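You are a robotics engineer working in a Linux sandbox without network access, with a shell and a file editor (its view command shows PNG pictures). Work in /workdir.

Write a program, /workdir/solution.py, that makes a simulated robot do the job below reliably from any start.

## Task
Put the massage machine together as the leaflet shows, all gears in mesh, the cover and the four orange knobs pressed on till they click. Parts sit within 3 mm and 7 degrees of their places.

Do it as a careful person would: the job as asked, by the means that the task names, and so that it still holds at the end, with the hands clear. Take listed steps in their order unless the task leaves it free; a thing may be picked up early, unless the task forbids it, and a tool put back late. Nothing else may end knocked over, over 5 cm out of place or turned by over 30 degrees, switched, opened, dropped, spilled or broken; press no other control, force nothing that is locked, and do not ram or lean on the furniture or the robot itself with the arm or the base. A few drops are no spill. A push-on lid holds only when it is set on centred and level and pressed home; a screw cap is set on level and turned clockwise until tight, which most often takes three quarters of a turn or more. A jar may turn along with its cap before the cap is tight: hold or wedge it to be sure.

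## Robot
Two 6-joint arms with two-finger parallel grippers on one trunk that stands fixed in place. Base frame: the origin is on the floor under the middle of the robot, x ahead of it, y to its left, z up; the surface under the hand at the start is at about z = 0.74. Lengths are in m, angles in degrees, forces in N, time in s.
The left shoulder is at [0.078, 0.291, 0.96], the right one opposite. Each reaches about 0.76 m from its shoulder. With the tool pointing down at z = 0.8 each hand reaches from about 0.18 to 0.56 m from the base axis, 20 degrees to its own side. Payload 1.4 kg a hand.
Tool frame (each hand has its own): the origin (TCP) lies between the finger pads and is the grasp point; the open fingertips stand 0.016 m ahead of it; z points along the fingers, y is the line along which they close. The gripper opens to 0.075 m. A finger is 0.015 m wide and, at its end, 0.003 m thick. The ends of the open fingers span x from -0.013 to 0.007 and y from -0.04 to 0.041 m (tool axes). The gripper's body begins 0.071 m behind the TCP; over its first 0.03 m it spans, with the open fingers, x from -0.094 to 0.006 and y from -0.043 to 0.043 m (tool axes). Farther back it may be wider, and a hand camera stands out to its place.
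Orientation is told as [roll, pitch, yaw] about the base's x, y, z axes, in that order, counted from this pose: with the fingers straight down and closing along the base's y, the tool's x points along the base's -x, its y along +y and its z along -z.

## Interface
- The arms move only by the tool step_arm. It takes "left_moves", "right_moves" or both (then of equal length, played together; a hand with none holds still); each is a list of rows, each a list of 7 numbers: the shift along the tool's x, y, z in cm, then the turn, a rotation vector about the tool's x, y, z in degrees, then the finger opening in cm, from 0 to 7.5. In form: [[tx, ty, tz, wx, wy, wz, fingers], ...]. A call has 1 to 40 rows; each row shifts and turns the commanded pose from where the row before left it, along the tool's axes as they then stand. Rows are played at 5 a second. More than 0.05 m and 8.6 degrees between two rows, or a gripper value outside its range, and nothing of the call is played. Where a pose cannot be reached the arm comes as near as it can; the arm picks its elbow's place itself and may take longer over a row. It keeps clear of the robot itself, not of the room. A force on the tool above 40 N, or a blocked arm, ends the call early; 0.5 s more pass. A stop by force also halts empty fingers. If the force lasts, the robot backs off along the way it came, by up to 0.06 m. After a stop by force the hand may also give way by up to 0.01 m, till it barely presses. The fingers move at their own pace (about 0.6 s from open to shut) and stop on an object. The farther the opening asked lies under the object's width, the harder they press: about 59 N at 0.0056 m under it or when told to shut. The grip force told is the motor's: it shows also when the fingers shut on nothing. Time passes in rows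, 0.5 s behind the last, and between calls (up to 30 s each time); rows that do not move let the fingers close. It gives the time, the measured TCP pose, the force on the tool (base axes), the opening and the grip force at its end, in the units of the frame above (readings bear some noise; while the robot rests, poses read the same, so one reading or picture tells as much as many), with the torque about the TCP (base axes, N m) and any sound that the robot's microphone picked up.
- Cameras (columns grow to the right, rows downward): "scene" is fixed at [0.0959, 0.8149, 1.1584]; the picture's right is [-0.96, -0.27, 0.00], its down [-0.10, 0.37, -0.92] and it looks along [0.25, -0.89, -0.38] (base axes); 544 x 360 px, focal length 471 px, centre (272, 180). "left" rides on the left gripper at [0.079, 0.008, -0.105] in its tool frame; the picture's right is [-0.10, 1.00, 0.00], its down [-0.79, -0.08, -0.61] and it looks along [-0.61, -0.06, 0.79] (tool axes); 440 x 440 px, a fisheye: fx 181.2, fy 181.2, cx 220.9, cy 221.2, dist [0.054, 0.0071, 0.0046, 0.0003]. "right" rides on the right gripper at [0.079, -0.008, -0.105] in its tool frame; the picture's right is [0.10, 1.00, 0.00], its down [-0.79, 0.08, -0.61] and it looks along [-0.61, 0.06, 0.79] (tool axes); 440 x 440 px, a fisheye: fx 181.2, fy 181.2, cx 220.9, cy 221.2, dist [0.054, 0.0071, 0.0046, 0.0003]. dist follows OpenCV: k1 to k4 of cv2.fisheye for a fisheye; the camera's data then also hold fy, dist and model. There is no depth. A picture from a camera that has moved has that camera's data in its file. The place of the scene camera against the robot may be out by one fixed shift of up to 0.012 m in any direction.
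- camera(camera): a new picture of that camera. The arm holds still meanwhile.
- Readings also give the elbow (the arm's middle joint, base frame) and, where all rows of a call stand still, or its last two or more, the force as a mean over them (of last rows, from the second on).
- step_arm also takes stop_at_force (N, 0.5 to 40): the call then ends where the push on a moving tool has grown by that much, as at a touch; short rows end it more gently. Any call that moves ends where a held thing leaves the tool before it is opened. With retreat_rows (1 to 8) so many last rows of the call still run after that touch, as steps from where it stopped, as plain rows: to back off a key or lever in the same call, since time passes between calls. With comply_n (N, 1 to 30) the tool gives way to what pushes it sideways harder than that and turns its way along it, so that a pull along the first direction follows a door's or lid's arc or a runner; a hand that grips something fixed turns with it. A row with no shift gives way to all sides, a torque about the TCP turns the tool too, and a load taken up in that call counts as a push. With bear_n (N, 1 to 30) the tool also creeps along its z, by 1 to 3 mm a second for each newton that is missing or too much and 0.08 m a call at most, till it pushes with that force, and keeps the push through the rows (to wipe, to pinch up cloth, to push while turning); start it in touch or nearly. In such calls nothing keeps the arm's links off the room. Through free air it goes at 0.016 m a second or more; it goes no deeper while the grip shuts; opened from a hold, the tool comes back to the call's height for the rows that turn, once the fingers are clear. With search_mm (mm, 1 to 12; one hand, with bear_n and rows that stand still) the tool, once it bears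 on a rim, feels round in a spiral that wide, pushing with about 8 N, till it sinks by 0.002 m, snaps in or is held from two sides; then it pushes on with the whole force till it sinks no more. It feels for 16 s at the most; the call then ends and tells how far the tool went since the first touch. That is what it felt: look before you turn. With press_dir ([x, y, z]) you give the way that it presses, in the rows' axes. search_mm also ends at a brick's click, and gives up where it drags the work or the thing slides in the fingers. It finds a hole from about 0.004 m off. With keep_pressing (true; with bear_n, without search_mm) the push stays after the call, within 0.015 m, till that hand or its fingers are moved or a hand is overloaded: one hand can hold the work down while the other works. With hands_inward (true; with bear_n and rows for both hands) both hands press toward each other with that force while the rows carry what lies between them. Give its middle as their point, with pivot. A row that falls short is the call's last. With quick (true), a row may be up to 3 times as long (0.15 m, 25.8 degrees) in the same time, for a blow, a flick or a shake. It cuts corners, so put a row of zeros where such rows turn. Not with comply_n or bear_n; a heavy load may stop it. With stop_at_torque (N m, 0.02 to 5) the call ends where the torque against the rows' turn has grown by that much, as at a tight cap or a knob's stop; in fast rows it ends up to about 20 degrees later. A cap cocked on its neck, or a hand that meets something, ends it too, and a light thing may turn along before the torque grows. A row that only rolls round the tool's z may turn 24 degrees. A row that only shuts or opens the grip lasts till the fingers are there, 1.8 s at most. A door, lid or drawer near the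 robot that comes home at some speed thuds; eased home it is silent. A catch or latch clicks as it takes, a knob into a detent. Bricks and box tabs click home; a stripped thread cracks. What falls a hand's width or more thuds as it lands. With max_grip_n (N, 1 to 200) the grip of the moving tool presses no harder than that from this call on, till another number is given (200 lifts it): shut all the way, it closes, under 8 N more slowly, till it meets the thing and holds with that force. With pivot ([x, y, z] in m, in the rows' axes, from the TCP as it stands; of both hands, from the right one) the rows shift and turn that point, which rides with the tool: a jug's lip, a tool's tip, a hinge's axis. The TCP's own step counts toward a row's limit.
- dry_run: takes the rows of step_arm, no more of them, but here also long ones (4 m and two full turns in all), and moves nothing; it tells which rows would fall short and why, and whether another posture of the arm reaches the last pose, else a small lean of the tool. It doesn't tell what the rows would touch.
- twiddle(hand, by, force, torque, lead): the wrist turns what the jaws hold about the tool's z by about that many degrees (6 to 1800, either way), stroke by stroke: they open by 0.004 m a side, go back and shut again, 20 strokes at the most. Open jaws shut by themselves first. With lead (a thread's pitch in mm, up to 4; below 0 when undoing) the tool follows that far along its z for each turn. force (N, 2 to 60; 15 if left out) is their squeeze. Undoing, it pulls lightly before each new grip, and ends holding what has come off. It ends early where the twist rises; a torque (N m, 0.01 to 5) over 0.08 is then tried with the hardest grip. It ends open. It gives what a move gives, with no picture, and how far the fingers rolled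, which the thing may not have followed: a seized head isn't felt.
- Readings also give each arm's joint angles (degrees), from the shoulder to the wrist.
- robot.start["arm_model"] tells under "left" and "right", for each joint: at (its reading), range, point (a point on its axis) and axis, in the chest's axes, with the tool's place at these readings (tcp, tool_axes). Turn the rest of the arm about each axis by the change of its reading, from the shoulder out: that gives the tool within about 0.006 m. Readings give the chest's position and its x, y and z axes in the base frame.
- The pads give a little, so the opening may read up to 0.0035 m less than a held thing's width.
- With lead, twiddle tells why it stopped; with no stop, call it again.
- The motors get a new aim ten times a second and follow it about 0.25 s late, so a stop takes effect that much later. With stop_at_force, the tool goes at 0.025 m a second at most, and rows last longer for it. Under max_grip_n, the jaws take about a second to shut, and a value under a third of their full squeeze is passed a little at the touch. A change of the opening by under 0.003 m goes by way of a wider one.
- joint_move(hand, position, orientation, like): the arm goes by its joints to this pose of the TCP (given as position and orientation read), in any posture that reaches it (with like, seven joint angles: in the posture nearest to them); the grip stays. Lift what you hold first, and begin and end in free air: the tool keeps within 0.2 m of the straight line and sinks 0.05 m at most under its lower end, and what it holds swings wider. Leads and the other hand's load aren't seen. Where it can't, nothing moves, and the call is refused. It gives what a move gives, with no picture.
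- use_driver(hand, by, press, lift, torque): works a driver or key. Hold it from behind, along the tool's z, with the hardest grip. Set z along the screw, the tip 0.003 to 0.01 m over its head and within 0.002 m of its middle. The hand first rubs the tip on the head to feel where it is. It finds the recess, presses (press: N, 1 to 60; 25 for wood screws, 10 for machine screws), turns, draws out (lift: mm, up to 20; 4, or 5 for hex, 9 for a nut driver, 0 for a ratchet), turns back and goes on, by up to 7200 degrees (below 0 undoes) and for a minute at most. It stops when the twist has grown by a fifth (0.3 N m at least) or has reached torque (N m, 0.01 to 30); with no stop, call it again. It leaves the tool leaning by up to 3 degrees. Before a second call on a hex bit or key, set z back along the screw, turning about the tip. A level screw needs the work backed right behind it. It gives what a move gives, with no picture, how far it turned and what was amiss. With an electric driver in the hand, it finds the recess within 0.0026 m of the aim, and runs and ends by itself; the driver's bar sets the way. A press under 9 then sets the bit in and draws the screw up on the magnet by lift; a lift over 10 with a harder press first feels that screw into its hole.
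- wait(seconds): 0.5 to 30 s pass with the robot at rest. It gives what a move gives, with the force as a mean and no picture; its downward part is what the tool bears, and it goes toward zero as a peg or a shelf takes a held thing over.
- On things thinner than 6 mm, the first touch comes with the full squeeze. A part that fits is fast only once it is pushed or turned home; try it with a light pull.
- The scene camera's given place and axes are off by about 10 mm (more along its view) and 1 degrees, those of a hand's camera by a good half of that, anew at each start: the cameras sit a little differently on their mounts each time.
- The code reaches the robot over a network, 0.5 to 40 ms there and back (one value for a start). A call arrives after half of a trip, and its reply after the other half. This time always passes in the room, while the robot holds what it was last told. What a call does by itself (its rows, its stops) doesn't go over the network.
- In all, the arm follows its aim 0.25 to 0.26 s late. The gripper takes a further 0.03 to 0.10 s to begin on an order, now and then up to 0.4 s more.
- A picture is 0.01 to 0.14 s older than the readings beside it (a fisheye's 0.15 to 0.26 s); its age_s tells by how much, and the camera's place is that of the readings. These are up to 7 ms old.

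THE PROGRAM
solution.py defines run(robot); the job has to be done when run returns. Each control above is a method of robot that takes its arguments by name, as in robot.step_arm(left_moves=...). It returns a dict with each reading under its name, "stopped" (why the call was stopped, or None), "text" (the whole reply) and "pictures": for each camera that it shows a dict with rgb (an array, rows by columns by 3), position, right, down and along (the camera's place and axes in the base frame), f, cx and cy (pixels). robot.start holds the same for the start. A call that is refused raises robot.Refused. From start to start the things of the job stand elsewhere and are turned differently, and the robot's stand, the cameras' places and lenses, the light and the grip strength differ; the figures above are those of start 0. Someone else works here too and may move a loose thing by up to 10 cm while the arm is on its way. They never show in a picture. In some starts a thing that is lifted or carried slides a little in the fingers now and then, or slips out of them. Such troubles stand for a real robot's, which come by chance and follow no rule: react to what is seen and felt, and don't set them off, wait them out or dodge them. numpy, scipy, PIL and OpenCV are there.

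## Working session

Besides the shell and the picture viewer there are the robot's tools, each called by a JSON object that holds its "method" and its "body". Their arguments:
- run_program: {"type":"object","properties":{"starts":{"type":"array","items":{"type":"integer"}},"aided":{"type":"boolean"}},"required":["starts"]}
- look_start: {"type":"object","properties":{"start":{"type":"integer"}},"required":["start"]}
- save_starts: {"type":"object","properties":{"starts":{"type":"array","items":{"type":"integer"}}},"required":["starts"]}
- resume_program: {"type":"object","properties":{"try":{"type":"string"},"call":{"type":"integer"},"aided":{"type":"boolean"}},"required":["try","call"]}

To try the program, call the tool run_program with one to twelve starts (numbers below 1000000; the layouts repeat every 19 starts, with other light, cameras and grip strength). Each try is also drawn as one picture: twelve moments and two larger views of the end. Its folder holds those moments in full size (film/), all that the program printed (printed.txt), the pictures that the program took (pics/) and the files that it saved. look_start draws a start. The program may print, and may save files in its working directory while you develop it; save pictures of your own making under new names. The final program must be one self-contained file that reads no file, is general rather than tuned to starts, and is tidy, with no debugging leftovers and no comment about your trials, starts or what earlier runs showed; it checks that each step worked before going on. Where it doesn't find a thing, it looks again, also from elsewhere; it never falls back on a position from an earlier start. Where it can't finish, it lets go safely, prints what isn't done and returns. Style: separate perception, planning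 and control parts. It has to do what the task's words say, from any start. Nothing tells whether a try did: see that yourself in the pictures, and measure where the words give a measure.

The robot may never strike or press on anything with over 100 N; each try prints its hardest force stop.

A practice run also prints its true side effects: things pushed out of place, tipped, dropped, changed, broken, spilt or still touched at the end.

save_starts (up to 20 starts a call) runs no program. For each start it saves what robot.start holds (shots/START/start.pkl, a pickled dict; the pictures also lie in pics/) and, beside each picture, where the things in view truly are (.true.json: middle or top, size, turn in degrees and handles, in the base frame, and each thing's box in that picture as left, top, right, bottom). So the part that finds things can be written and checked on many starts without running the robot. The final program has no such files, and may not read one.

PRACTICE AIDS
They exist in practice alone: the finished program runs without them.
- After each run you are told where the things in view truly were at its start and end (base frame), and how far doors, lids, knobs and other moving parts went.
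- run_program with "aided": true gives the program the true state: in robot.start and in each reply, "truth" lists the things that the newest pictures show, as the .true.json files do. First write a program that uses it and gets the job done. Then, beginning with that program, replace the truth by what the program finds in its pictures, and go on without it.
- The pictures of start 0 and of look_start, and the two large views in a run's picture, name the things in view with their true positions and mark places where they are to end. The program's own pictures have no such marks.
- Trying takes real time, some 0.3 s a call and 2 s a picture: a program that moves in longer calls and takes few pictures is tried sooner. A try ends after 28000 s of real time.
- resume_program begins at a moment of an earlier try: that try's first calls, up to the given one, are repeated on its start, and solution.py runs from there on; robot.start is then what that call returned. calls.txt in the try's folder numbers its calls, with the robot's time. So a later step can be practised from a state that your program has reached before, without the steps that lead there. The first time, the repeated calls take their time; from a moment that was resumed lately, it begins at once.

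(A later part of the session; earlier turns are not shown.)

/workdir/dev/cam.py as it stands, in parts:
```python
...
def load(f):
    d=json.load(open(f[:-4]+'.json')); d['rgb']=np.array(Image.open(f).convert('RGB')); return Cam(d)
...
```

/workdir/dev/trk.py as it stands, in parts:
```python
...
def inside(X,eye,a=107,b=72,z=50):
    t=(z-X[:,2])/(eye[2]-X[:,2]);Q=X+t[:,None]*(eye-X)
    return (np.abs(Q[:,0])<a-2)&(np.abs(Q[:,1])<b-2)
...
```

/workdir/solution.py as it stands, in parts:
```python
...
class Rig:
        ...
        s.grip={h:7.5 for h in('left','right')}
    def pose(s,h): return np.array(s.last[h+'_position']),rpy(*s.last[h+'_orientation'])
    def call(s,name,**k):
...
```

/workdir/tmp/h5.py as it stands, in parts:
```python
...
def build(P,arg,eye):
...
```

View /workdir/tmp/a.png

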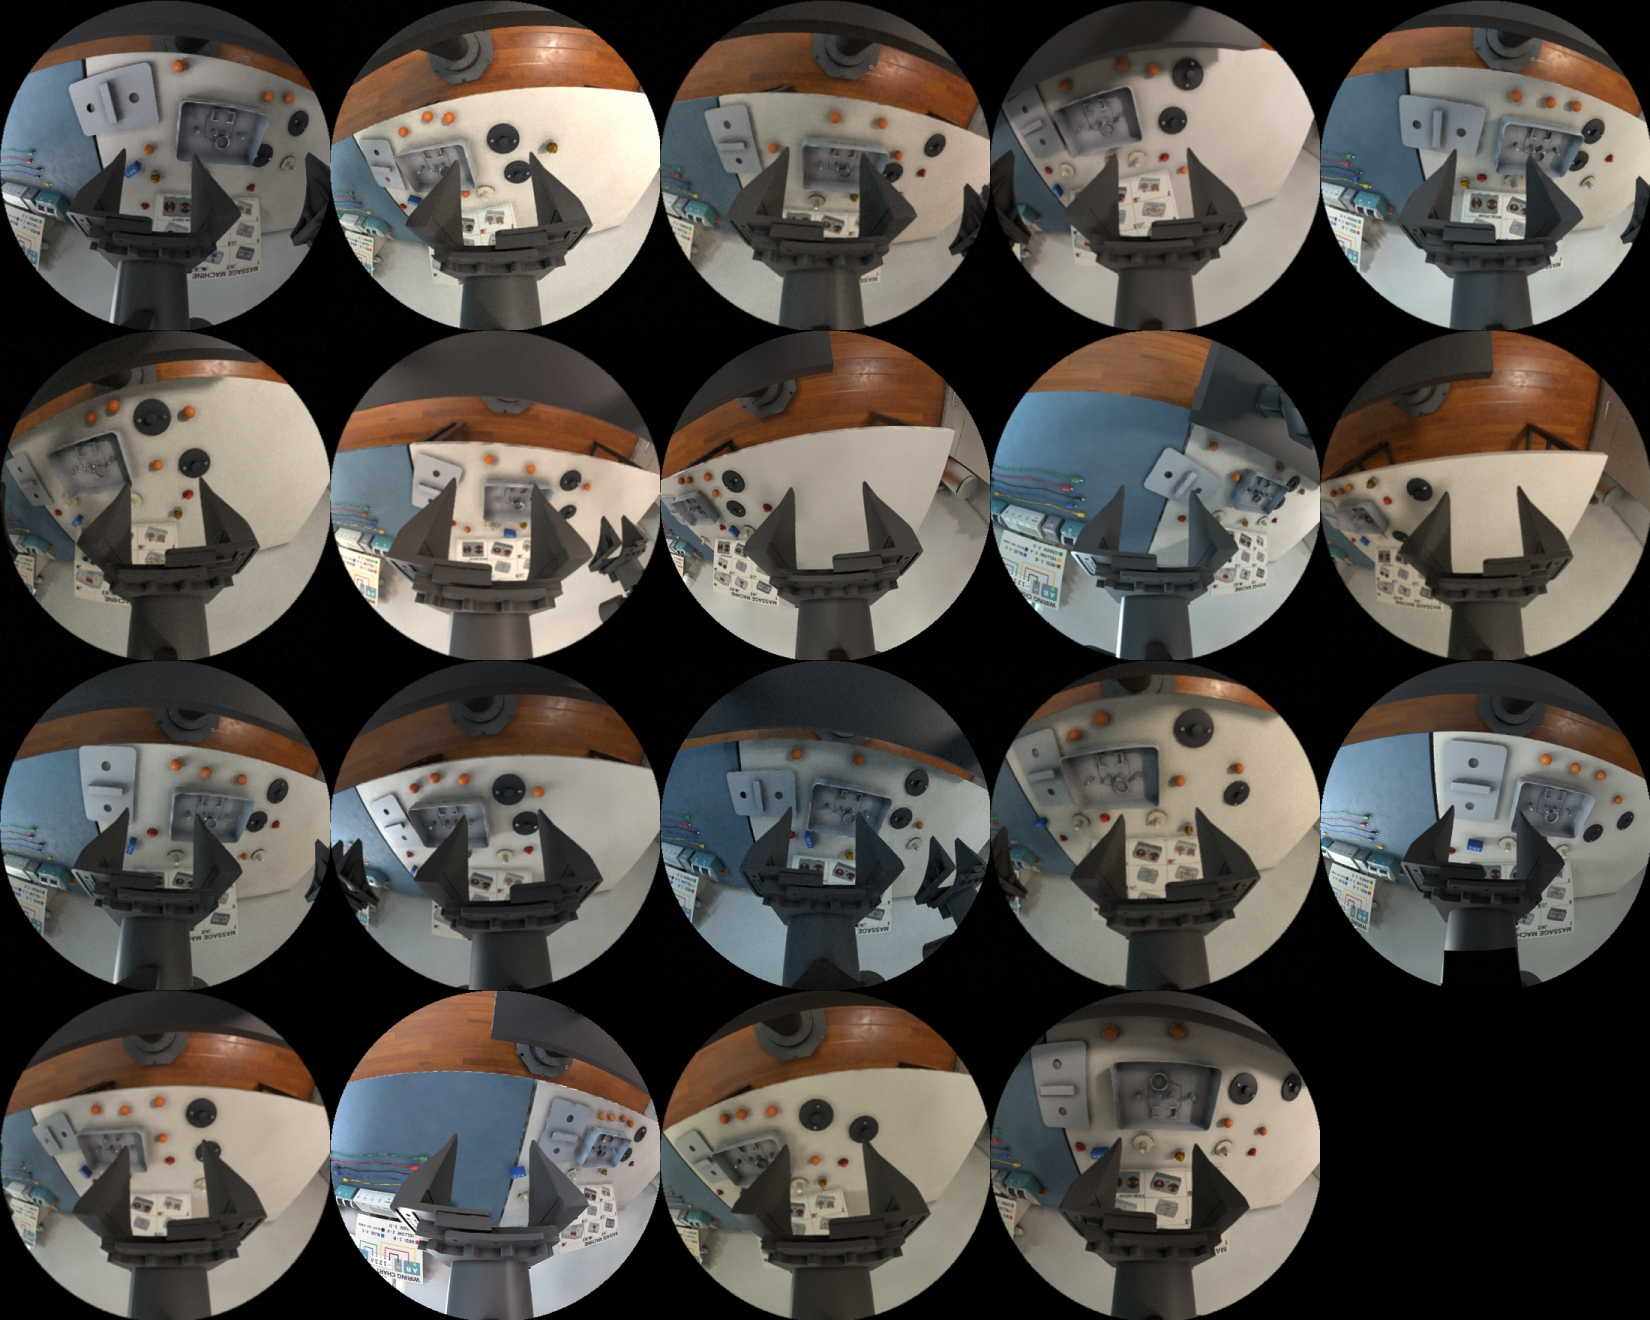

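```bash
mkdir -p /workdir/src && cd /workdir/src && cat > 10_geometry.py <<'E'
# ----------------------------------------------------------------------------
# Geometry and kinematics (lengths in mm, angles in radians, poses as 4 x 4)
# ----------------------------------------------------------------------------
DEG = np.pi / 180
SIDE = {"left": 1, "right": -1}
DOWN = np.diag([-1.0, 1.0, -1.0])
TABLE = 740.0
WRIST_TO_TCP = np.array([44.0, 0.0, 166.3])
JOINT_LOW = np.radians([-140, -88, -65, -178, -88, -118])
JOINT_HIGH = np.radians([140, 118, 85, -2, 88, 118])


def rot_x(a):
    c, s = np.cos(a), np.sin(a)
    return np.array([[1, 0, 0], [0, c, -s], [0, s, c]])


def rot_y(a):
    c, s = np.cos(a), np.sin(a)
    return np.array([[c, 0, s], [0, 1, 0], [-s, 0, c]])


def rot_z(a):
    c, s = np.cos(a), np.sin(a)
    return np.array([[c, -s, 0], [s, c, 0], [0, 0, 1]])


def pose(rot=None, at=(0, 0, 0)):
    m = np.eye(4)
    if rot is not None:
        m[:3, :3] = rot
    m[:3, 3] = at
    return m


def shift(x=0.0, y=0.0, z=0.0):
    return pose(at=(x, y, z))


def flat(x, y, yaw=0.0, z=TABLE):
    return pose(rot_z(yaw), (x, y, z))


def inv(m):
    return pose(m[:3, :3].T, -m[:3, :3].T @ m[:3, 3])


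def apply(m, points):
    return np.asarray(points, float) @ m[:3, :3].T + m[:3, 3]


def nudge(d):
    """Pose from a shift and a rotation vector."""
    return pose(cv2.Rodrigues(np.array(d[3:], float))[0], d[:3])


def change(a, b):
    """Shift and rotation vector that lead from pose a to pose b, in a's axes."""
    m = inv(a) @ b
    return np.r_[m[:3, 3], Rotation.from_matrix(m[:3, :3], assume_valid=True).as_rotvec()]


def between(a, b, u):
    return a @ nudge(change(a, b) * u)


def yaw_of(m):
    return np.arctan2(m[1, 0], m[0, 0])


def wrap(a, period=2 * np.pi):
    return (a + period / 2) % period - period / 2


def unit(v):
    return v / np.linalg.norm(v, axis=-1, keepdims=True)


def tool_pose(at, yaw=0.0, lean=0.0):
    """Fingers down; with lean they point outward, about the line along which they close."""
    return pose(rot_z(yaw) @ rot_y(-lean) @ DOWN, at)


def links(hand, q):
    """Frames of the six joints and of the tool."""
    steps = (pose(rot_z(q[0]), (60, 300 * SIDE[hand], 960)), pose(rot_y(q[1]), (20, 0, 0)),
             pose(rot_y(q[2]), (0, 0, 264)), pose(rot_y(q[3]), (245, 0, 60)),
             pose(rot_x(q[4]), (0, 0, -74)), pose(rot_z(q[5])), pose(DOWN, DOWN @ WRIST_TO_TCP))
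    return list(itertools.accumulate(steps, np.matmul))


def forward(hand, q):
    return links(hand, q)[-1]


def inverse(hand, tool):
    """Joint angles for a tool pose, or None where the arm is too short."""
    w = apply(tool, -WRIST_TO_TCP) - (60, 300 * SIDE[hand], 960)
    azimuth = np.arctan2(w[1], w[0])
    m = rot_z(-azimuth) @ tool[:3, :3] @ DOWN
    pitch = np.arctan2(m[0, 2], m[2, 2])
    out, up = np.hypot(w[0], w[1]) - 20 + 74 * np.sin(pitch), w[2] + 74 * np.cos(pitch)
    upper, fore = 264.0, np.hypot(245, 60)
    c = (out ** 2 + up ** 2 - upper ** 2 - fore ** 2) / (2 * upper * fore)
    if abs(c) > 1:
        return None
    bend = np.arccos(c)
    shoulder = np.arctan2(out, up) - np.arctan2(fore * np.sin(bend), upper + fore * c)
    elbow = bend - np.pi / 2 + np.arctan2(60, 245)
    return np.array([azimuth, shoulder, elbow, pitch - shoulder - elbow,
                     -np.arcsin(np.clip(m[1, 2], -1, 1)), np.arctan2(m[1, 0], m[1, 1])])


def joint_room(q):
    """Angle left to the nearest end of a joint's range."""
    return -1.0 if q is None else min((q - JOINT_LOW).min(), (JOINT_HIGH - q).min())


def gravity_torques(frames):
    """Rough torque of the arm's own weight at each joint, in N m."""
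    at = [f[:3, 3] for f in frames]
    masses = ((1.0, (at[1] + at[2]) / 2, 1), (1.0, (at[2] + at[3]) / 2, 2), (0.4, at[3], 3),
              (0.4, at[4], 4), (0.7, apply(frames[5], (0, 0, -70)), 5))
    torques = np.zeros(6)
    for j, column in enumerate((2, 1, 1, 1, 0, 2)):
        arm = sum(m * (p - at[j]) for m, p, k in masses if k >= j) * 9.81e-3
        torques[j] = frames[j][1, column] * arm[0] - frames[j][0, column] * arm[1]
    return torques
E
cat > 00_head.py <<'E'
"""Assembles the massage machine with two arms and their hand cameras."""
import itertools

import cv2
import numpy as np
from scipy.spatial.transform import Rotation
E
cat > 20_edges.py <<'E'
# ----------------------------------------------------------------------------
# Perception: pictures, and fitting the edges of a shape to them
# ----------------------------------------------------------------------------
STEP, RIDGE, VALLEY, LIGHT, DARK, COOL, WARM, RED = range(8)  # how an edge looks, going inward
WIDE = ((8, 4), (5, 2), (3, 1), (2, 0.6))  # search range and tolerance of each pass, in pixels
NARROW = WIDE[1:]


class Picture:
    """A fisheye picture with its lens; `pose` is where the camera is believed to be."""

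    def __init__(self, data):
        u, _, v = np.linalg.svd(np.c_[data["right"], data["down"], data["along"]])
        self.told = pose(u @ v, np.array(data["position"]) * 1000)
        self.pose = self.told
        self.focal, self.dist = data["f"], np.array(data["dist"])
        self.centre = np.array([data["cx"], data["cy"]])
        self.rgb = cv2.GaussianBlur(np.asarray(data["rgb"], np.float32), (0, 0), 0.5)
        rows, cols = np.indices(self.rgb.shape[:2])
        self.size = len(rows)
        self.inside = np.hypot(cols - (self.size - 1) / 2, rows - (self.size - 1) / 2) < self.size / 2 - 5
        self.usable = self.inside.copy()

    def _stretch(self, angle):
        return np.polyval(np.r_[self.dist[::-1], 1], angle ** 2)

    def project(self, points):
        """Pixels of points given in the camera's axes."""
        r = np.hypot(points[..., 0], points[..., 1]) + 1e-12
        angle = np.arctan2(r, points[..., 2])
        return points[..., :2] * (self.focal * angle * self._stretch(angle) / r)[..., None] + self.centre

    def pixels(self, points):
        return self.project(apply(inv(self.pose), points))

    def rays(self, pixels):
        m = (np.asarray(pixels, float) - self.centre) / self.focal
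        d = np.linalg.norm(m, axis=-1, keepdims=True) + 1e-12
        angle = d
        for _ in range(10):
            angle = d / self._stretch(angle)
        return np.concatenate([m * np.sin(angle) / d, np.cos(angle)], -1) @ self.pose[:3, :3].T

    def on_level(self, pixels, z):
        """Where the rays of these pixels meet a height."""
        rays = self.rays(pixels)
        return self.pose[:3, 3] + rays * (z - self.pose[2, 3]) / rays[..., 2:]

    def sample(self, pixels):
        p = np.asarray(pixels, np.float32)
        grid = p.reshape(-1, p.shape[-2], 2)
        out = cv2.remap(self.rgb, grid, None, cv2.INTER_CUBIC, borderMode=cv2.BORDER_REPLICATE)
        return out.reshape(p.shape[:-1] + (3,))

    def shows(self, pixels):
        p = np.clip(np.rint(pixels), 0, self.size - 1).astype(int)
        return self.usable[p[..., 1], p[..., 0]]

    def hide(self, outlines, grow=2):
        """Rules out what lies behind these polygons, given in the camera's axes."""
        mask = np.zeros(self.usable.shape, np.uint8)
        for corners in outlines:
            dense = np.linspace(corners, np.roll(corners, -1, 0), 5, endpoint=False, axis=1).reshape(-1, 3)
            cv2.fillPoly(mask, [np.rint(self.project(dense) * 16).astype(np.int32)], 1, shift=4)
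        disc = cv2.getStructuringElement(cv2.MORPH_ELLIPSE, (2 * grow + 1,) * 2)
        self.usable = self.usable & (cv2.dilate(mask, disc) == 0)

    def balance(self, pixels):
        """Takes the colour at these pixels as grey."""
        good = self.shows(pixels)
        if good.sum() > 10:
            colour = np.median(self.sample(pixels[good]), 0) + 1
            self.rgb = self.rgb * (colour.mean() / colour).astype(np.float32)


def edge_candidates(picture, pixels, normals, kinds, reach, count):
    """Offsets and weights of the strongest matching edges across each point."""
    offsets = np.arange(-reach - 2.5, reach + 2.51, 0.5)
    across = pixels[:, None] + offsets[None, :, None] * normals[:, None]
    along = (normals[:, ::-1] * (1, -1))[:, None]
    colour = sum(picture.sample(across + t * along) for t in (-1.2, 0, 1.2)) / 3
    grey = colour.mean(-1)
    d = colour[:, 6:-4] - colour[:, 4:-6]
    ridge = 0.6 * (grey[:, 5:-5] - (grey[:, 1:-9] + grey[:, 9:-1]) / 2)
    light, cool = d.mean(-1), 2.5 * (d[..., 2] - d[..., 0])
    looks = [np.sqrt((d ** 2).mean(-1)), ridge, -ridge, light, -light, cool, -cool, 0.8 * (d[..., 0] - d[..., 1])]
    row = np.arange(len(kinds))
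    strength = np.stack(looks)[kinds, row]
    middle = strength[:, 1:-1]
    peaks = np.zeros_like(strength)
    peaks[:, 1:-1] = np.where((middle > strength[:, :-2]) & (middle >= strength[:, 2:]), middle, 0)
    peaks *= picture.shows(across[:, 5:-5]) / (grey[:, 5:-5] + 25)
    best = np.argsort(-peaks, 1)[:, :count]
    weights = np.clip((peaks[row[:, None], best] - 0.012) / 0.06, 0, 1)
    best = np.clip(best, 1, strength.shape[1] - 2)
    a, b, c = (strength[row[:, None], best + k] for k in (-1, 0, 1))
    return offsets[5 + best] + 0.5 * np.clip(0.5 * (a - c) / np.minimum(a - 2 * b + c, -1e-6), -0.5, 0.5), weights


class Fit:
    """A shape's pose in a camera's axes, the share of its edges found, and what they tell about the pose."""

    def __init__(self, seen):
        self.seen, self.score, self.count = seen, 0.0, 0
        self.info, self.pull = np.zeros((6, 6)), np.zeros(6)


def fit_edges(picture, seen, shape, spread, passes=WIDE, prior=None):
    """Moves a shape till its edges lie on the picture's; `spread` is the doubt about the prior pose."""
    prior = seen if prior is None else prior
    spread = np.asarray(spread, float)
    stiffness = np.diag(spread ** -2.0) if spread.ndim == 1 else np.linalg.inv(spread)
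    fit = Fit(seen)
    for reach, tolerance in passes:
        points, tangents, kinds = shape(inv(fit.seen)[:3, 3])
        pixels = picture.project(apply(fit.seen, points))
        keep = picture.shows(pixels)
        if keep.sum() < 10:
            return Fit(seen)
        points, tangents, kinds, pixels = points[keep], tangents[keep], kinds[keep], pixels[keep]
        normals = unit(picture.project(apply(fit.seen, points + 0.1 * tangents)) - pixels)[:, ::-1] * (1, -1)
        offsets, weights = edge_candidates(picture, pixels, normals, kinds, reach, 3 if reach < 6 else 5)

        def across(moved):
            return ((picture.project(apply(fit.seen, moved)) - pixels) * normals).sum(-1)

        slope = (across(points + 0.01 * np.eye(3)[:, None]) / 0.01).T
        jacobian = np.c_[slope, np.cross(points, slope)]
        for _ in range(4):
            errors = offsets - across(points)[:, None]
            likely = weights * np.exp(-0.5 * (errors / tolerance) ** 2)
            total = likely.sum(1) + 1e-9
            weighted = jacobian.T * (total / (total + 0.3)) / (2 * tolerance) ** 2
            fit.info, pull = weighted @ jacobian, weighted @ ((likely * errors).sum(1) / total)
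            step = np.linalg.solve(fit.info + stiffness, pull - stiffness @ change(prior, fit.seen))
            fit.seen, fit.pull = fit.seen @ nudge(step), pull - fit.info @ step
        fit.score, fit.count = likely.max(1).mean(), len(points)
    return fit


def best_fit(picture, guesses, shape, spread, passes=WIDE, prior=None):
    return max((fit_edges(picture, g, shape, spread, passes, prior) for g in guesses), key=lambda f: f.score)


def line(a, b, count, kind):
    a, b = np.array(a, float), np.array(b, float)
    points = a + (np.arange(count)[:, None] + 0.5) / count * (b - a)
    return points, np.tile(unit(b - a), (count, 1)), np.full(count, kind)


def arc(centre, radius, z, count, kind, start=0, end=360):
    a = np.radians(start + (end - start) * (np.arange(count) + 0.5) / count)
    points = np.c_[centre[0] + radius * np.cos(a), centre[1] + radius * np.sin(a), np.full(count, z)]
    return points, np.c_[-np.sin(a), np.cos(a), np.zeros(count)], np.full(count, kind)


def join(curves):
    return tuple(np.concatenate(part) for part in zip(*curves))


def only(curve, keep):
    return tuple(part[keep] for part in curve)


def rounded(a, b, radius, z, kind, gap=5.0):
    """Rectangle with half sides a and b and round corners."""
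    curves = []
    for turn, (u, v) in enumerate(((a, b), (b, a), (a, b), (b, a))):
        side = [line((u, radius - v, z), (u, v - radius, z), max(2, int(2 * (v - radius) / gap)), kind)]
        if radius:
            side.append(arc((u - radius, v - radius), radius, z, 5, kind, 0, 90))
        points, tangents, kinds = join(side)
        r = rot_z(turn * np.pi / 2).T
        curves.append((points @ r, tangents @ r, kinds))
    return join(curves)


def facing(curve, eye):
    """How far the upright wall under each point of an outline is turned to the eye."""
    view = unit(eye - curve[0])
    return curve[1][:, 1] * view[:, 0] - curve[1][:, 0] * view[:, 1]
E
cat > 30_shapes.py <<'E'
# ----------------------------------------------------------------------------
# Perception: the shapes of the fingers and of the machine's parts
# ----------------------------------------------------------------------------
FINGER = np.array([(5.5, 0, 16), (5.5, 2.85, 16), (4.7, 7.1, -6.3), (6.4, 14.3, -29.3), (6.9, 23.2, -52.3),
                   (6.9, 26, -62), (-20, 26, -62), (-60, 2.5, -62), (-51.8, 2.46, -35.3),
                   (-22.7, 0.33, -3.3), (-5.9, 0, 16)])
MOTOR_SEAT = (-15.2, 28.05)
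BATTERY_SEAT = (0.0, -43.05)


def nominal_mount(hand):
    along = unit(np.array([-0.61, -0.0612 * SIDE[hand], 0.79]))
    right = np.array([-0.1 * SIDE[hand], 0.995, 0])
    right = unit(right - along * (right @ along))
    return pose(np.c_[right, np.cross(along, right), along], (79, 8 * SIDE[hand], -105.2))


def gripper_outlines(opening):
    """Polygons in the tool's axes that cover the gripper in its own camera's picture."""
    outlines = [np.array([(7, -44, -60), (7, 44, -60), (-12, 50, -110), (-12, 34, -200),
                          (-12, -34, -200), (-12, -50, -110)], float)]
    for s in (1, -1):
        finger = (FINGER + (0, opening / 2, 0)) * (1, s, 1)
        outlines += [finger, np.vstack([finger[:6], (6.9, s * (opening / 2 + 1), -62)])]
    return outlines


def fingers_shape(opening):
    edges = (((5.5, 3.15, 14), (4.7, 7.1, -6.3), 7), ((4.7, 7.6, -8.3), (6.4, 14.3, -29.3), 8),
             ((6.4, 14.3, -29.3), (6.9, 23.2, -52.3), 10), ((5.5, 0.5, 16), (5.5, 1.1, 16), 3),
             ((-4.9, 0, 16), (3.5, 0, 16), 3), ((-22.7, 0.33, -3.3), (-6.9, 0, 15), 8),
             ((-51.8, 2.46, -35.3), (-22.7, 0.33, -3.3), 10))
    points, tangents, kinds = join([line(a, b, n, LIGHT) for a, b, n in edges])
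    points = points + (0, opening / 2, 0)
    both = join([(points, tangents, kinds), (points * (1, -1, 1), tangents * (-1, 1, -1), kinds)])
    return lambda eye: both


def seen_over_rim(points, eye):
    at_rim = points + (50 - points[:, 2:]) / (eye[2] - points[:, 2:]) * (eye - points)
    return (np.abs(at_rim[:, 0]) < 105) & (np.abs(at_rim[:, 1]) < 70)


def housing_shape():
    outer, inner = rounded(110, 75, 14.5, 50, COOL), rounded(107.5, 72.5, 12, 50, DARK)
    foot = rounded(108.4, 73.4, 14.5, 0, COOL, 6.5)
    fittings = [arc(MOTOR_SEAT, 18.1, 17.8, 36, RIDGE),
                line((-40, -28, 8), (-38.25, 12, 8), 12, VALLEY), line((39.9, -28, 8), (36.3, 18, 8), 14, VALLEY),
                line((34.3, 20.7, 8), (8, 29.2, 8), 10, VALLEY)]
    for s in (1, -1):
        fittings += [line((s * 28.1, -32, 18), (s * 28.1, -54.1, 18), 10, RIDGE),
                     line((s * 14, -30, 18), (s * 26, -30, 18), 6, RIDGE),
                     line((s * 14, -56.1, 18), (s * 26, -56.1, 18), 6, RIDGE)]
    fittings = join(fittings)

    def shape(eye):
        return join([only(outer, facing(outer, eye) < -0.02), inner, only(foot, facing(foot, eye) > 0.05),
                     only(fittings, seen_over_rim(fittings[0], eye))])
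    return shape
E
cat > 40_calibration.py <<'E'
# ----------------------------------------------------------------------------
# Perception: where the hands truly are, learnt from pictures of the housing
# ----------------------------------------------------------------------------
class Calibration:
    """Kalman filter over both arms' reading errors and the housing's place on the table."""

    OFFSET, BASE, MOUNT, SAG, PLAY, DRIFT = (slice(6 * i, 6 * i + 6) for i in range(6))
    ARM_SPREAD = np.r_[[0.05] * 6, [10] * 3, [0.02] * 3, [0.3] * 3, [0.01] * 3,
                       1e-6, 0.002, 0.002, 0.01, 0.01, 1e-6, [0.001] * 6, [0.5] * 3, [0.003] * 3]
    ARM = {"left": slice(0, 36), "right": slice(36, 72)}
    HOUSING = slice(72, 75)

    def __init__(self):
        self.state = np.zeros(75)
        self.doubt = np.diag(np.r_[self.ARM_SPREAD, self.ARM_SPREAD, 1, 1, 1] ** 2)
        self.mounts = {hand: nominal_mount(hand) for hand in SIDE}

    @property
    def housing(self):
        return flat(*self.state[self.HOUSING])

    def set_housing(self, place, spread=(50, 50, 0.3)):
        self.state[self.HOUSING] = place[0, 3], place[1, 3], yaw_of(place)
        self.doubt[self.HOUSING, :] = self.doubt[:, self.HOUSING] = 0
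        self.loosen_housing(spread)

    def loosen_housing(self, spread):
        self.doubt[self.HOUSING, self.HOUSING] += np.diag(np.square(spread))

    def travelled(self, hand, distance):
        """What a picture told about the small unexplained error fades as the arm moves on."""
        keep = np.exp(-(distance + 5) / 80)
        drift = np.arange(72)[self.ARM[hand]][self.DRIFT]
        self.state[drift] *= keep
        self.doubt[drift, :] *= keep
        self.doubt[:, drift] *= keep
        self.doubt[drift, drift] += (1 - keep ** 2) * self.ARM_SPREAD[self.DRIFT] ** 2

    def tool(self, hand, q, play=0.0, state=None):
        """True tool pose for read joint angles; `play` tells on which side each joint's slack lies."""
        x = (self.state if state is None else state)[self.ARM[hand]]
        bent = q + x[self.OFFSET] + x[self.SAG] * gravity_torques(links(hand, q)) + x[self.PLAY] * play
        shoulder = shift(60, 300 * SIDE[hand], 900)
        return shoulder @ nudge(x[self.BASE]) @ inv(shoulder) @ forward(hand, bent) @ nudge(x[self.DRIFT])

    def mount(self, hand, state=None):
        x = (self.state if state is None else state)[self.ARM[hand]]
        return nudge(x[self.MOUNT]) @ self.mounts[hand]

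    def camera(self, hand, q, play, state=None):
        return self.tool(hand, q, play, state) @ self.mount(hand, state)

    def joints(self, hand, tool):
        """Readings at which the tool truly has this pose, or None."""
        offset = self.state[self.ARM[hand]][self.OFFSET]
        aim = tool
        for _ in range(4):
            q = inverse(hand, aim)
            if q is None:
                return None
            q = q - offset
            aim = aim @ inv(self.tool(hand, q)) @ tool
        return q

    def _view(self, hand, q, play, state):
        """The housing's pose in the camera's axes, and its derivative by the state."""
        def seen(x):
            return inv(self.camera(hand, q, play, x)) @ flat(*x[self.HOUSING])

        here, jacobian = seen(state), np.zeros((6, 75))
        for i in np.r_[self.ARM[hand], self.HOUSING]:
            jacobian[:, i] = change(here, seen(state + 1e-5 * (np.arange(75) == i))) / 1e-5
        return here, jacobian

    def expect(self, hand, q, play):
        seen, jacobian = self._view(hand, q, play, self.state)
        return seen, jacobian @ self.doubt @ jacobian.T

    def learn(self, hand, q, play, fit):
        state = self.state
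        for _ in range(5):
            seen, jacobian = self._view(hand, q, play, state)
            doubt = np.linalg.solve(np.eye(75) + self.doubt @ jacobian.T @ fit.info @ jacobian, self.doubt)
            miss = change(seen, fit.seen) + jacobian @ (state - self.state)
            before, state = state, self.state + doubt @ jacobian.T @ (fit.pull + fit.info @ miss)
            if np.abs(jacobian @ (state - before) * (1, 1, 1, 200, 200, 200)).max() < 3:
                break
        self.state, self.doubt = state, (doubt + doubt.T) / 2


def find_mount(picture, hand, opening):
    """The camera's place on the gripper, from the outline of the fingers."""
    prior = inv(nominal_mount(hand))
    along = nominal_mount(hand)[:3, 2]
    guesses = [prior @ pose(at=along * d + aside) for d in (-12, -6, 0, 6, 12)
               for aside in ((0, 0, 0), (0, 5, 0), (0, -5, 0), (4, 0, 3), (-4, 0, -3))]
    fit = best_fit(picture, guesses, fingers_shape(opening), [6] * 3 + [0.006] * 3, prior=prior)
    return inv(fit.seen), fit.score


def box_places(picture, z, count):
    """Places at which the picture shows a rectangle of the housing's size at this height."""
    cell, found = 4.0, []
    grid = np.stack(np.meshgrid(*[np.arange(-130, 131) * cell] * 2), -1)
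    for yaw in np.radians(np.arange(-90, 90, 6)):
        points = np.concatenate([grid @ rot_z(yaw)[:2, :2].T + (420, -60), np.full(grid.shape[:2] + (1,), z)], -1)
        pixels = picture.pixels(points)
        shown = cv2.erode(picture.shows(pixels).astype(np.uint8), np.ones((3, 3)))
        image = np.log(np.maximum(picture.sample(pixels), 0) + 15)
        dx, dy = (np.linalg.norm(cv2.Sobel(image, cv2.CV_32F, *d), axis=-1) for d in ((1, 0), (0, 1)))
        ends = cv2.dilate(cv2.blur(np.clip(dx - 2 * dy, 0, 0.6) * shown, (1, 29)), np.ones((1, 7)))
        sides = cv2.dilate(cv2.blur(np.clip(dy - 2 * dx, 0, 0.6) * shown, (47, 1)), np.ones((7, 1)))
        score = sum(np.sqrt(np.abs(np.roll(ends, s * 27, 1))) + np.sqrt(np.abs(np.roll(sides, s * 18, 0)))
                    for s in (1, -1))
        for r, c in np.argwhere((score == cv2.dilate(score, np.ones((15, 15)))) & (score > 0.8)):
            found.append((score[r, c], *points[r, c, :2], yaw))
    places = []
    for _, x, y, yaw in sorted(found, reverse=True):
        if len(places) < count and all(np.hypot(x - a, y - b) > 20 or abs(wrap(yaw - c, np.pi)) > 0.15
                                       for a, b, c in places):
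            places.append((x, y, yaw))
    return places
E
cd /workdir && cat > build.sh <<'E'
#!/bin/bash
# ./build.sh [experiment.py]: concatenates src/*.py (plus dev harness and experiment) into solution.py
cd /workdir
python - "$@" <<'P'
import glob,sys
parts=[open(f).read().rstrip('\n') for f in sorted(glob.glob('src/*.py'))]
lib='\n\n\n'.join(parts)+'\n'
open('dev/lib.py','w').write(lib)
extra=[open(f).read() for f in (['dev/harness.py']+sys.argv[1:] if sys.argv[1:] else [])]
open('solution.py','w').write('\n\n'.join([lib]+extra))
P
E
chmod +x build.sh && ./build.sh && cat > tmp/t1.py <<'E'
import sys;sys.path.insert(0,'dev')
from lib import *
import pickle,json,time
np.set_printoptions(precision=2,suppress=True,linewidth=200)
for s in range(19):
    st=pickle.load(open(f'shots/{s}/start.pkl','rb'))
    H=[t for t in json.load(open(f'shots/{s}/pics/000_scene.true.json'))['things']+json.load(open(f'shots/{s}/pics/000_right.true.json'))['things'] if 'housing' in t['name']][0]
    for h in SIDE:
        p=Picture(st['pictures'][h]);t0=time.time()
        m,sc=find_mount(p,h,75);t1=time.time()
        p.hide([apply(inv(m),o) for o in gripper_outlines(75)])
        pl=box_places(p,790,8);t2=time.time()
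        F=[fit_edges(p,inv(p.pose)@flat(x,y,a+k),housing_shape(),[30,30,30,.1,.1,.1],((12,6),)+WIDE) for x,y,a in pl for k in(0,np.pi)]
        i=int(np.argmax([f.score*min(f.count,200) for f in F]));M=p.pose@F[i].seen
        print(s,h,'mount',m[:3,3],round(sc,2),'best',i,round(F[i].score,2),F[i].count,np.sort([f.score*min(f.count,200)/200 for f in F])[::-1][:4],M[:3,3]-np.array(H['centre'])*1e3+[0,0,25],round(np.degrees(yaw_of(M))-H['yaw']),np.array([t1-t0,t2-t1,time.time()-t2]))
E
python tmp/t1.py
```

```text
Traceback (most recent call last):
  File "/workdir/tmp/t1.py", line 10, in <module>
    m,sc=find_mount(p,h,75);t1=time.time()
         ~~~~~~~~~~^^^^^^^^
  File "/workdir/dev/lib.py", line 479, in find_mount
    fit = best_fit(picture, guesses, fingers_shape(opening), [6] * 3 + [0.006] * 3, prior=prior)
  File "/workdir/dev/lib.py", line 280, in best_fit
    return max((fit_edges(picture, g, shape, spread, passes, prior) for g in guesses), key=lambda f: f.score)
  File "/workdir/dev/lib.py", line 280, in <genexpr>
    return max((fit_edges(picture, g, shape, spread, passes, prior) for g in guesses), key=lambda f: f.score)
                ~~~~~~~~~^^^^^^^^^^^^^^^^^^^^^^^^^^^^^^^^^^^^^^^^^^
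  File "/workdir/dev/lib.py", line 273, in fit_edges
    step = np.linalg.solve(fit.info + stiffness, pull - stiffness @ change(prior, fit.seen))
                                                                    ~~~~~~^^^^^^^^^^^^^^^^^
  File "/workdir/dev/lib.py", line 68, in change
    return np.r_[m[:3, 3], Rotation.from_matrix(m[:3, :3], assume_valid=True).as_rotvec()]
                           ~~~~~~~~~~~~~~~~~~~~^^^^^^^^^^^^^^^^^^^^^^^^^^^^^^
  File "scipy/spatial/transform/_rotation.pyx", line 1014, in scipy.spatial.transform._rotation.Rotation.from_matrix
TypeError: from_matrix() got an unexpected keyword argument 'assume_valid'
```

```bash
cd /workdir && python - <<'E'
import re
s=open('src/10_geometry.py').read()
s=s.replace('''    m = inv(a) @ b
    return np.r_[m[:3, 3], Rotation.from_matrix(m[:3, :3], assume_valid=True).as_rotvec()]
''','''    m = inv(a) @ b
    sine = np.array([m[2, 1] - m[1, 2], m[0, 2] - m[2, 0], m[1, 0] - m[0, 1]]) / 2
    size = np.linalg.norm(sine)
    angle = np.arctan2(size, (np.trace(m) - 2) / 2)
    turn = sine * angle / max(size, 1e-15) if angle < 3 else Rotation.from_matrix(m[:3, :3]).as_rotvec()
    return np.concatenate([m[:3, 3], turn])
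''')
open('src/10_geometry.py','w').write(s)
E
./build.sh; wc -l src/*; python tmp/t1.py
```

```text
    6 src/00_head.py
  132 src/10_geometry.py
  181 src/20_edges.py
   59 src/30_shapes.py
  122 src/40_calibration.py
  500 total
0 left mount [  84.71    8.87 -101.53] 0.92 best 0 0.81 357 [0.81 0.55 0.54 0.42] [ -7.93 -10.87   1.56] 0 [0.11 0.28 0.26]
0 right mount [  82.51   -1.24 -108.4 ] 0.9 best 0 0.78 372 [0.78 0.78 0.54 0.54] [ 0.65 14.48  5.21] 3 [0.12 0.28 0.27]
1 left mount [ 79.93  10.04 -98.72] 0.86 best 4 0.7 312 [0.7  0.55 0.27 0.27] [25.72 -7.63  9.69] 2 [0.11 0.28 0.26]
1 right mount [  76.02   -6.85 -103.78] 0.94 best 0 0.42 280 [0.42 0.4  0.29 0.27] [-25.01  -9.51  -4.04] 0 [0.11 0.28 0.24]
2 left mount [ 79.98   4.39 -97.87] 0.95 best 2 0.77 329 [0.77 0.52 0.43 0.31] [-1.67 -1.91 -1.58] 0 [0.11 0.28 0.26]
2 right mount [  74.61   -7.72 -101.24] 0.86 best 2 0.35 341 [0.35 0.28 0.22 0.22] [-3.2   7.3  12.64] -1 [0.11 0.28 0.26]
3 left mount [  77.29   12.77 -103.31] 0.9 best 0 0.68 359 [0.68 0.45 0.33 0.33] [  9.5  -40.98  13.25] 2 [0.11 0.28 0.27]
3 right mount [  79.34   -4.55 -111.52] 0.9 best 11 0.76 360 [0.76 0.76 0.52 0.4 ] [ -4.27 -19.99 -15.19] 1 [0.11 0.28 0.26]
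4 left mount [  88.81    5.54 -110.58] 0.89 best 2 0.66 365 [0.66 0.46 0.28 0.28] [  9.15   4.49 -14.2 ] 2 [0.11 0.29 0.27]
4 right mount [  77.11  -15.33 -101.13] 0.92 best 14 0.74 337 [0.74 0.74 0.56 0.56] [-6.46  6.5   0.72] -1 [0.12 0.29 0.27]
5 left mount [  77.07   10.22 -104.37] 0.88 best 2 0.69 371 [0.69 0.48 0.26 0.25] [ 9.01 -2.31 -3.79] 2 [0.12 0.29 0.27]
5 right mount [  74.76   -5.14 -102.62] 0.89 best 14 0.75 351 [0.75 0.75 0.53 0.42] [ 2.74 -6.04 -0.18] 2 [0.11 0.29 0.27]
6 left mount [  86.08    5.63 -110.15] 0.9 best 2 0.7 328 [0.7  0.51 0.39 0.24] [11.86 -8.62 -3.42] 0 [0.12 0.29 0.27]
6 right mount [ 71.9   -6.39 -92.32] 0.85 best 10 0.69 308 [0.69 0.54 0.35 0.34] [0.08 2.68 7.9 ] 2 [0.12 0.29 0.26]
7 left mount [  82.01    6.22 -103.5 ] 0.95 best 8 0.65 362 [0.65 0.65 0.65 0.54] [ 28.94   3.31 -22.52] 3 [0.12 0.29 0.26]
7 right mount [ 82.37  -7.66 -99.4 ] 0.87 best 0 0.73 348 [0.73 0.7  0.56 0.33] [5.77 8.67 5.46] 1 [0.12 0.29 0.25]
8 left mount [  78.05    8.98 -109.23] 0.91 best 0 0.77 359 [0.77 0.77 0.52 0.52] [ -2.15  30.51 -13.92] 2 [0.11 0.29 0.27]
8 right mount [  88.06  -11.51 -107.1 ] 0.9 best 1 0.69 387 [0.69 0.58 0.38 0.36] [ 68.91 -16.69 -14.18] -7 [0.12 0.29 0.27]
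9 left mount [  85.78   12.6  -101.62] 0.93 best 2 0.55 368 [0.55 0.45 0.44 0.42] [ -6.04 -36.02   0.39] -2 [0.11 0.28 0.25]
9 right mount [ 72.32  -6.9  -95.42] 0.82 best 4 0.54 239 [0.54 0.46 0.28 0.27] [-4.77  1.86  4.42] 0 [0.11 0.28 0.24]
10 left mount [  76.06    5.08 -106.62] 0.9 best 0 0.73 356 [0.73 0.51 0.32 0.28] [ -9.72   6.5  -13.78] -2 [0.11 0.28 0.25]
10 right mount [  82.67   -4.01 -111.21] 0.93 best 14 0.73 319 [0.73 0.73 0.58 0.58] [ 8.42  7.12 -1.2 ] 2 [0.11 0.28 0.24]
11 left mount [  77.73    1.79 -100.29] 0.92 best 0 0.6 278 [0.6  0.47 0.27 0.26] [-0.32  3.5  -0.39] -2 [0.11 0.26 0.23]
11 right mount [  82.4  -14.5 -105.3] 0.91 best 6 0.75 312 [0.75 0.55 0.41 0.36] [13.46 20.82  8.05] -2 [0.11 0.26 0.23]
12 left mount [ 74.65   7.68 -97.77] 0.92 best 3 0.67 366 [0.67 0.45 0.22 0.21] [-12.25 -14.24  11.09] -2 [0.11 0.27 0.24]
12 right mount [  83.55   -8.   -114.54] 0.87 best 1 0.74 344 [0.74 0.52 0.21 0.2 ] [16.02 24.3  -0.89] 0 [0.11 0.28 0.24]
13 left mount [  76.12    4.12 -100.88] 0.95 best 1 0.66 393 [0.66 0.44 0.29 0.28] [-36.    14.56  -3.94] -5 [0.11 0.26 0.25]
13 right mount [  72.65   -4.6  -102.85] 0.85 best 0 0.79 373 [0.79 0.57 0.29 0.29] [-5.35 -1.19  0.18] 0 [0.11 0.26 0.25]
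14 left mount [  78.94   14.3  -101.37] 0.93 best 2 0.67 365 [0.67 0.49 0.47 0.36] [ -1.34 -14.05  -2.59] 2 [0.1  0.26 0.24]
14 right mount [  81.88   -8.97 -117.89] 0.84 best 2 0.78 352 [0.78 0.53 0.25 0.25] [ 7.66 23.95 -3.07] 1 [0.11 0.27 0.24]
15 left mount [ 75.87   9.41 -96.5 ] 0.79 best 1 0.58 299 [0.58 0.5  0.27 0.21] [-12.42  -0.53  -6.34] -4 [0.11 0.27 0.25]
15 right mount [  74.69   -4.26 -101.58] 0.91 best 6 0.78 244 [0.78 0.75 0.64 0.64] [ 5.52  9.91 10.43] -1 [0.11 0.27 0.22]
16 left mount [  86.59   12.55 -113.92] 0.84 best 4 0.55 345 [0.55 0.43 0.34 0.34] [  6.69 -34.5  -13.31] -3 [0.11 0.27 0.25]
16 right mount [  71.19   -6.28 -100.37] 0.88 best 0 0.72 387 [0.72 0.59 0.33 0.32] [  2.96 -24.19 -34.25] -1 [0.11 0.28 0.26]
17 left mount [ 73.68   8.29 -96.56] 0.87 best 15 0.49 303 [0.49 0.45 0.43 0.43] [ -27.36 -253.2     3.03] -74 [0.11 0.27 0.24]
17 right mount [  78.37   -3.56 -100.38] 0.94 best 6 0.71 328 [0.71 0.55 0.37 0.32] [ 12.36 -13.12   3.03] 0 [0.11 0.28 0.25]
18 left mount [  83.6     4.72 -105.98] 0.89 best 1 0.77 388 [0.77 0.77 0.55 0.55] [-7.04 -1.33 -1.78] -3 [0.1  0.27 0.25]
18 right mount [  74.96  -10.   -100.7 ] 0.9 best 1 0.73 366 [0.73 0.49 0.24 0.23] [ -5.22 -10.97   0.16] 1 [0.11 0.28 0.26]
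```

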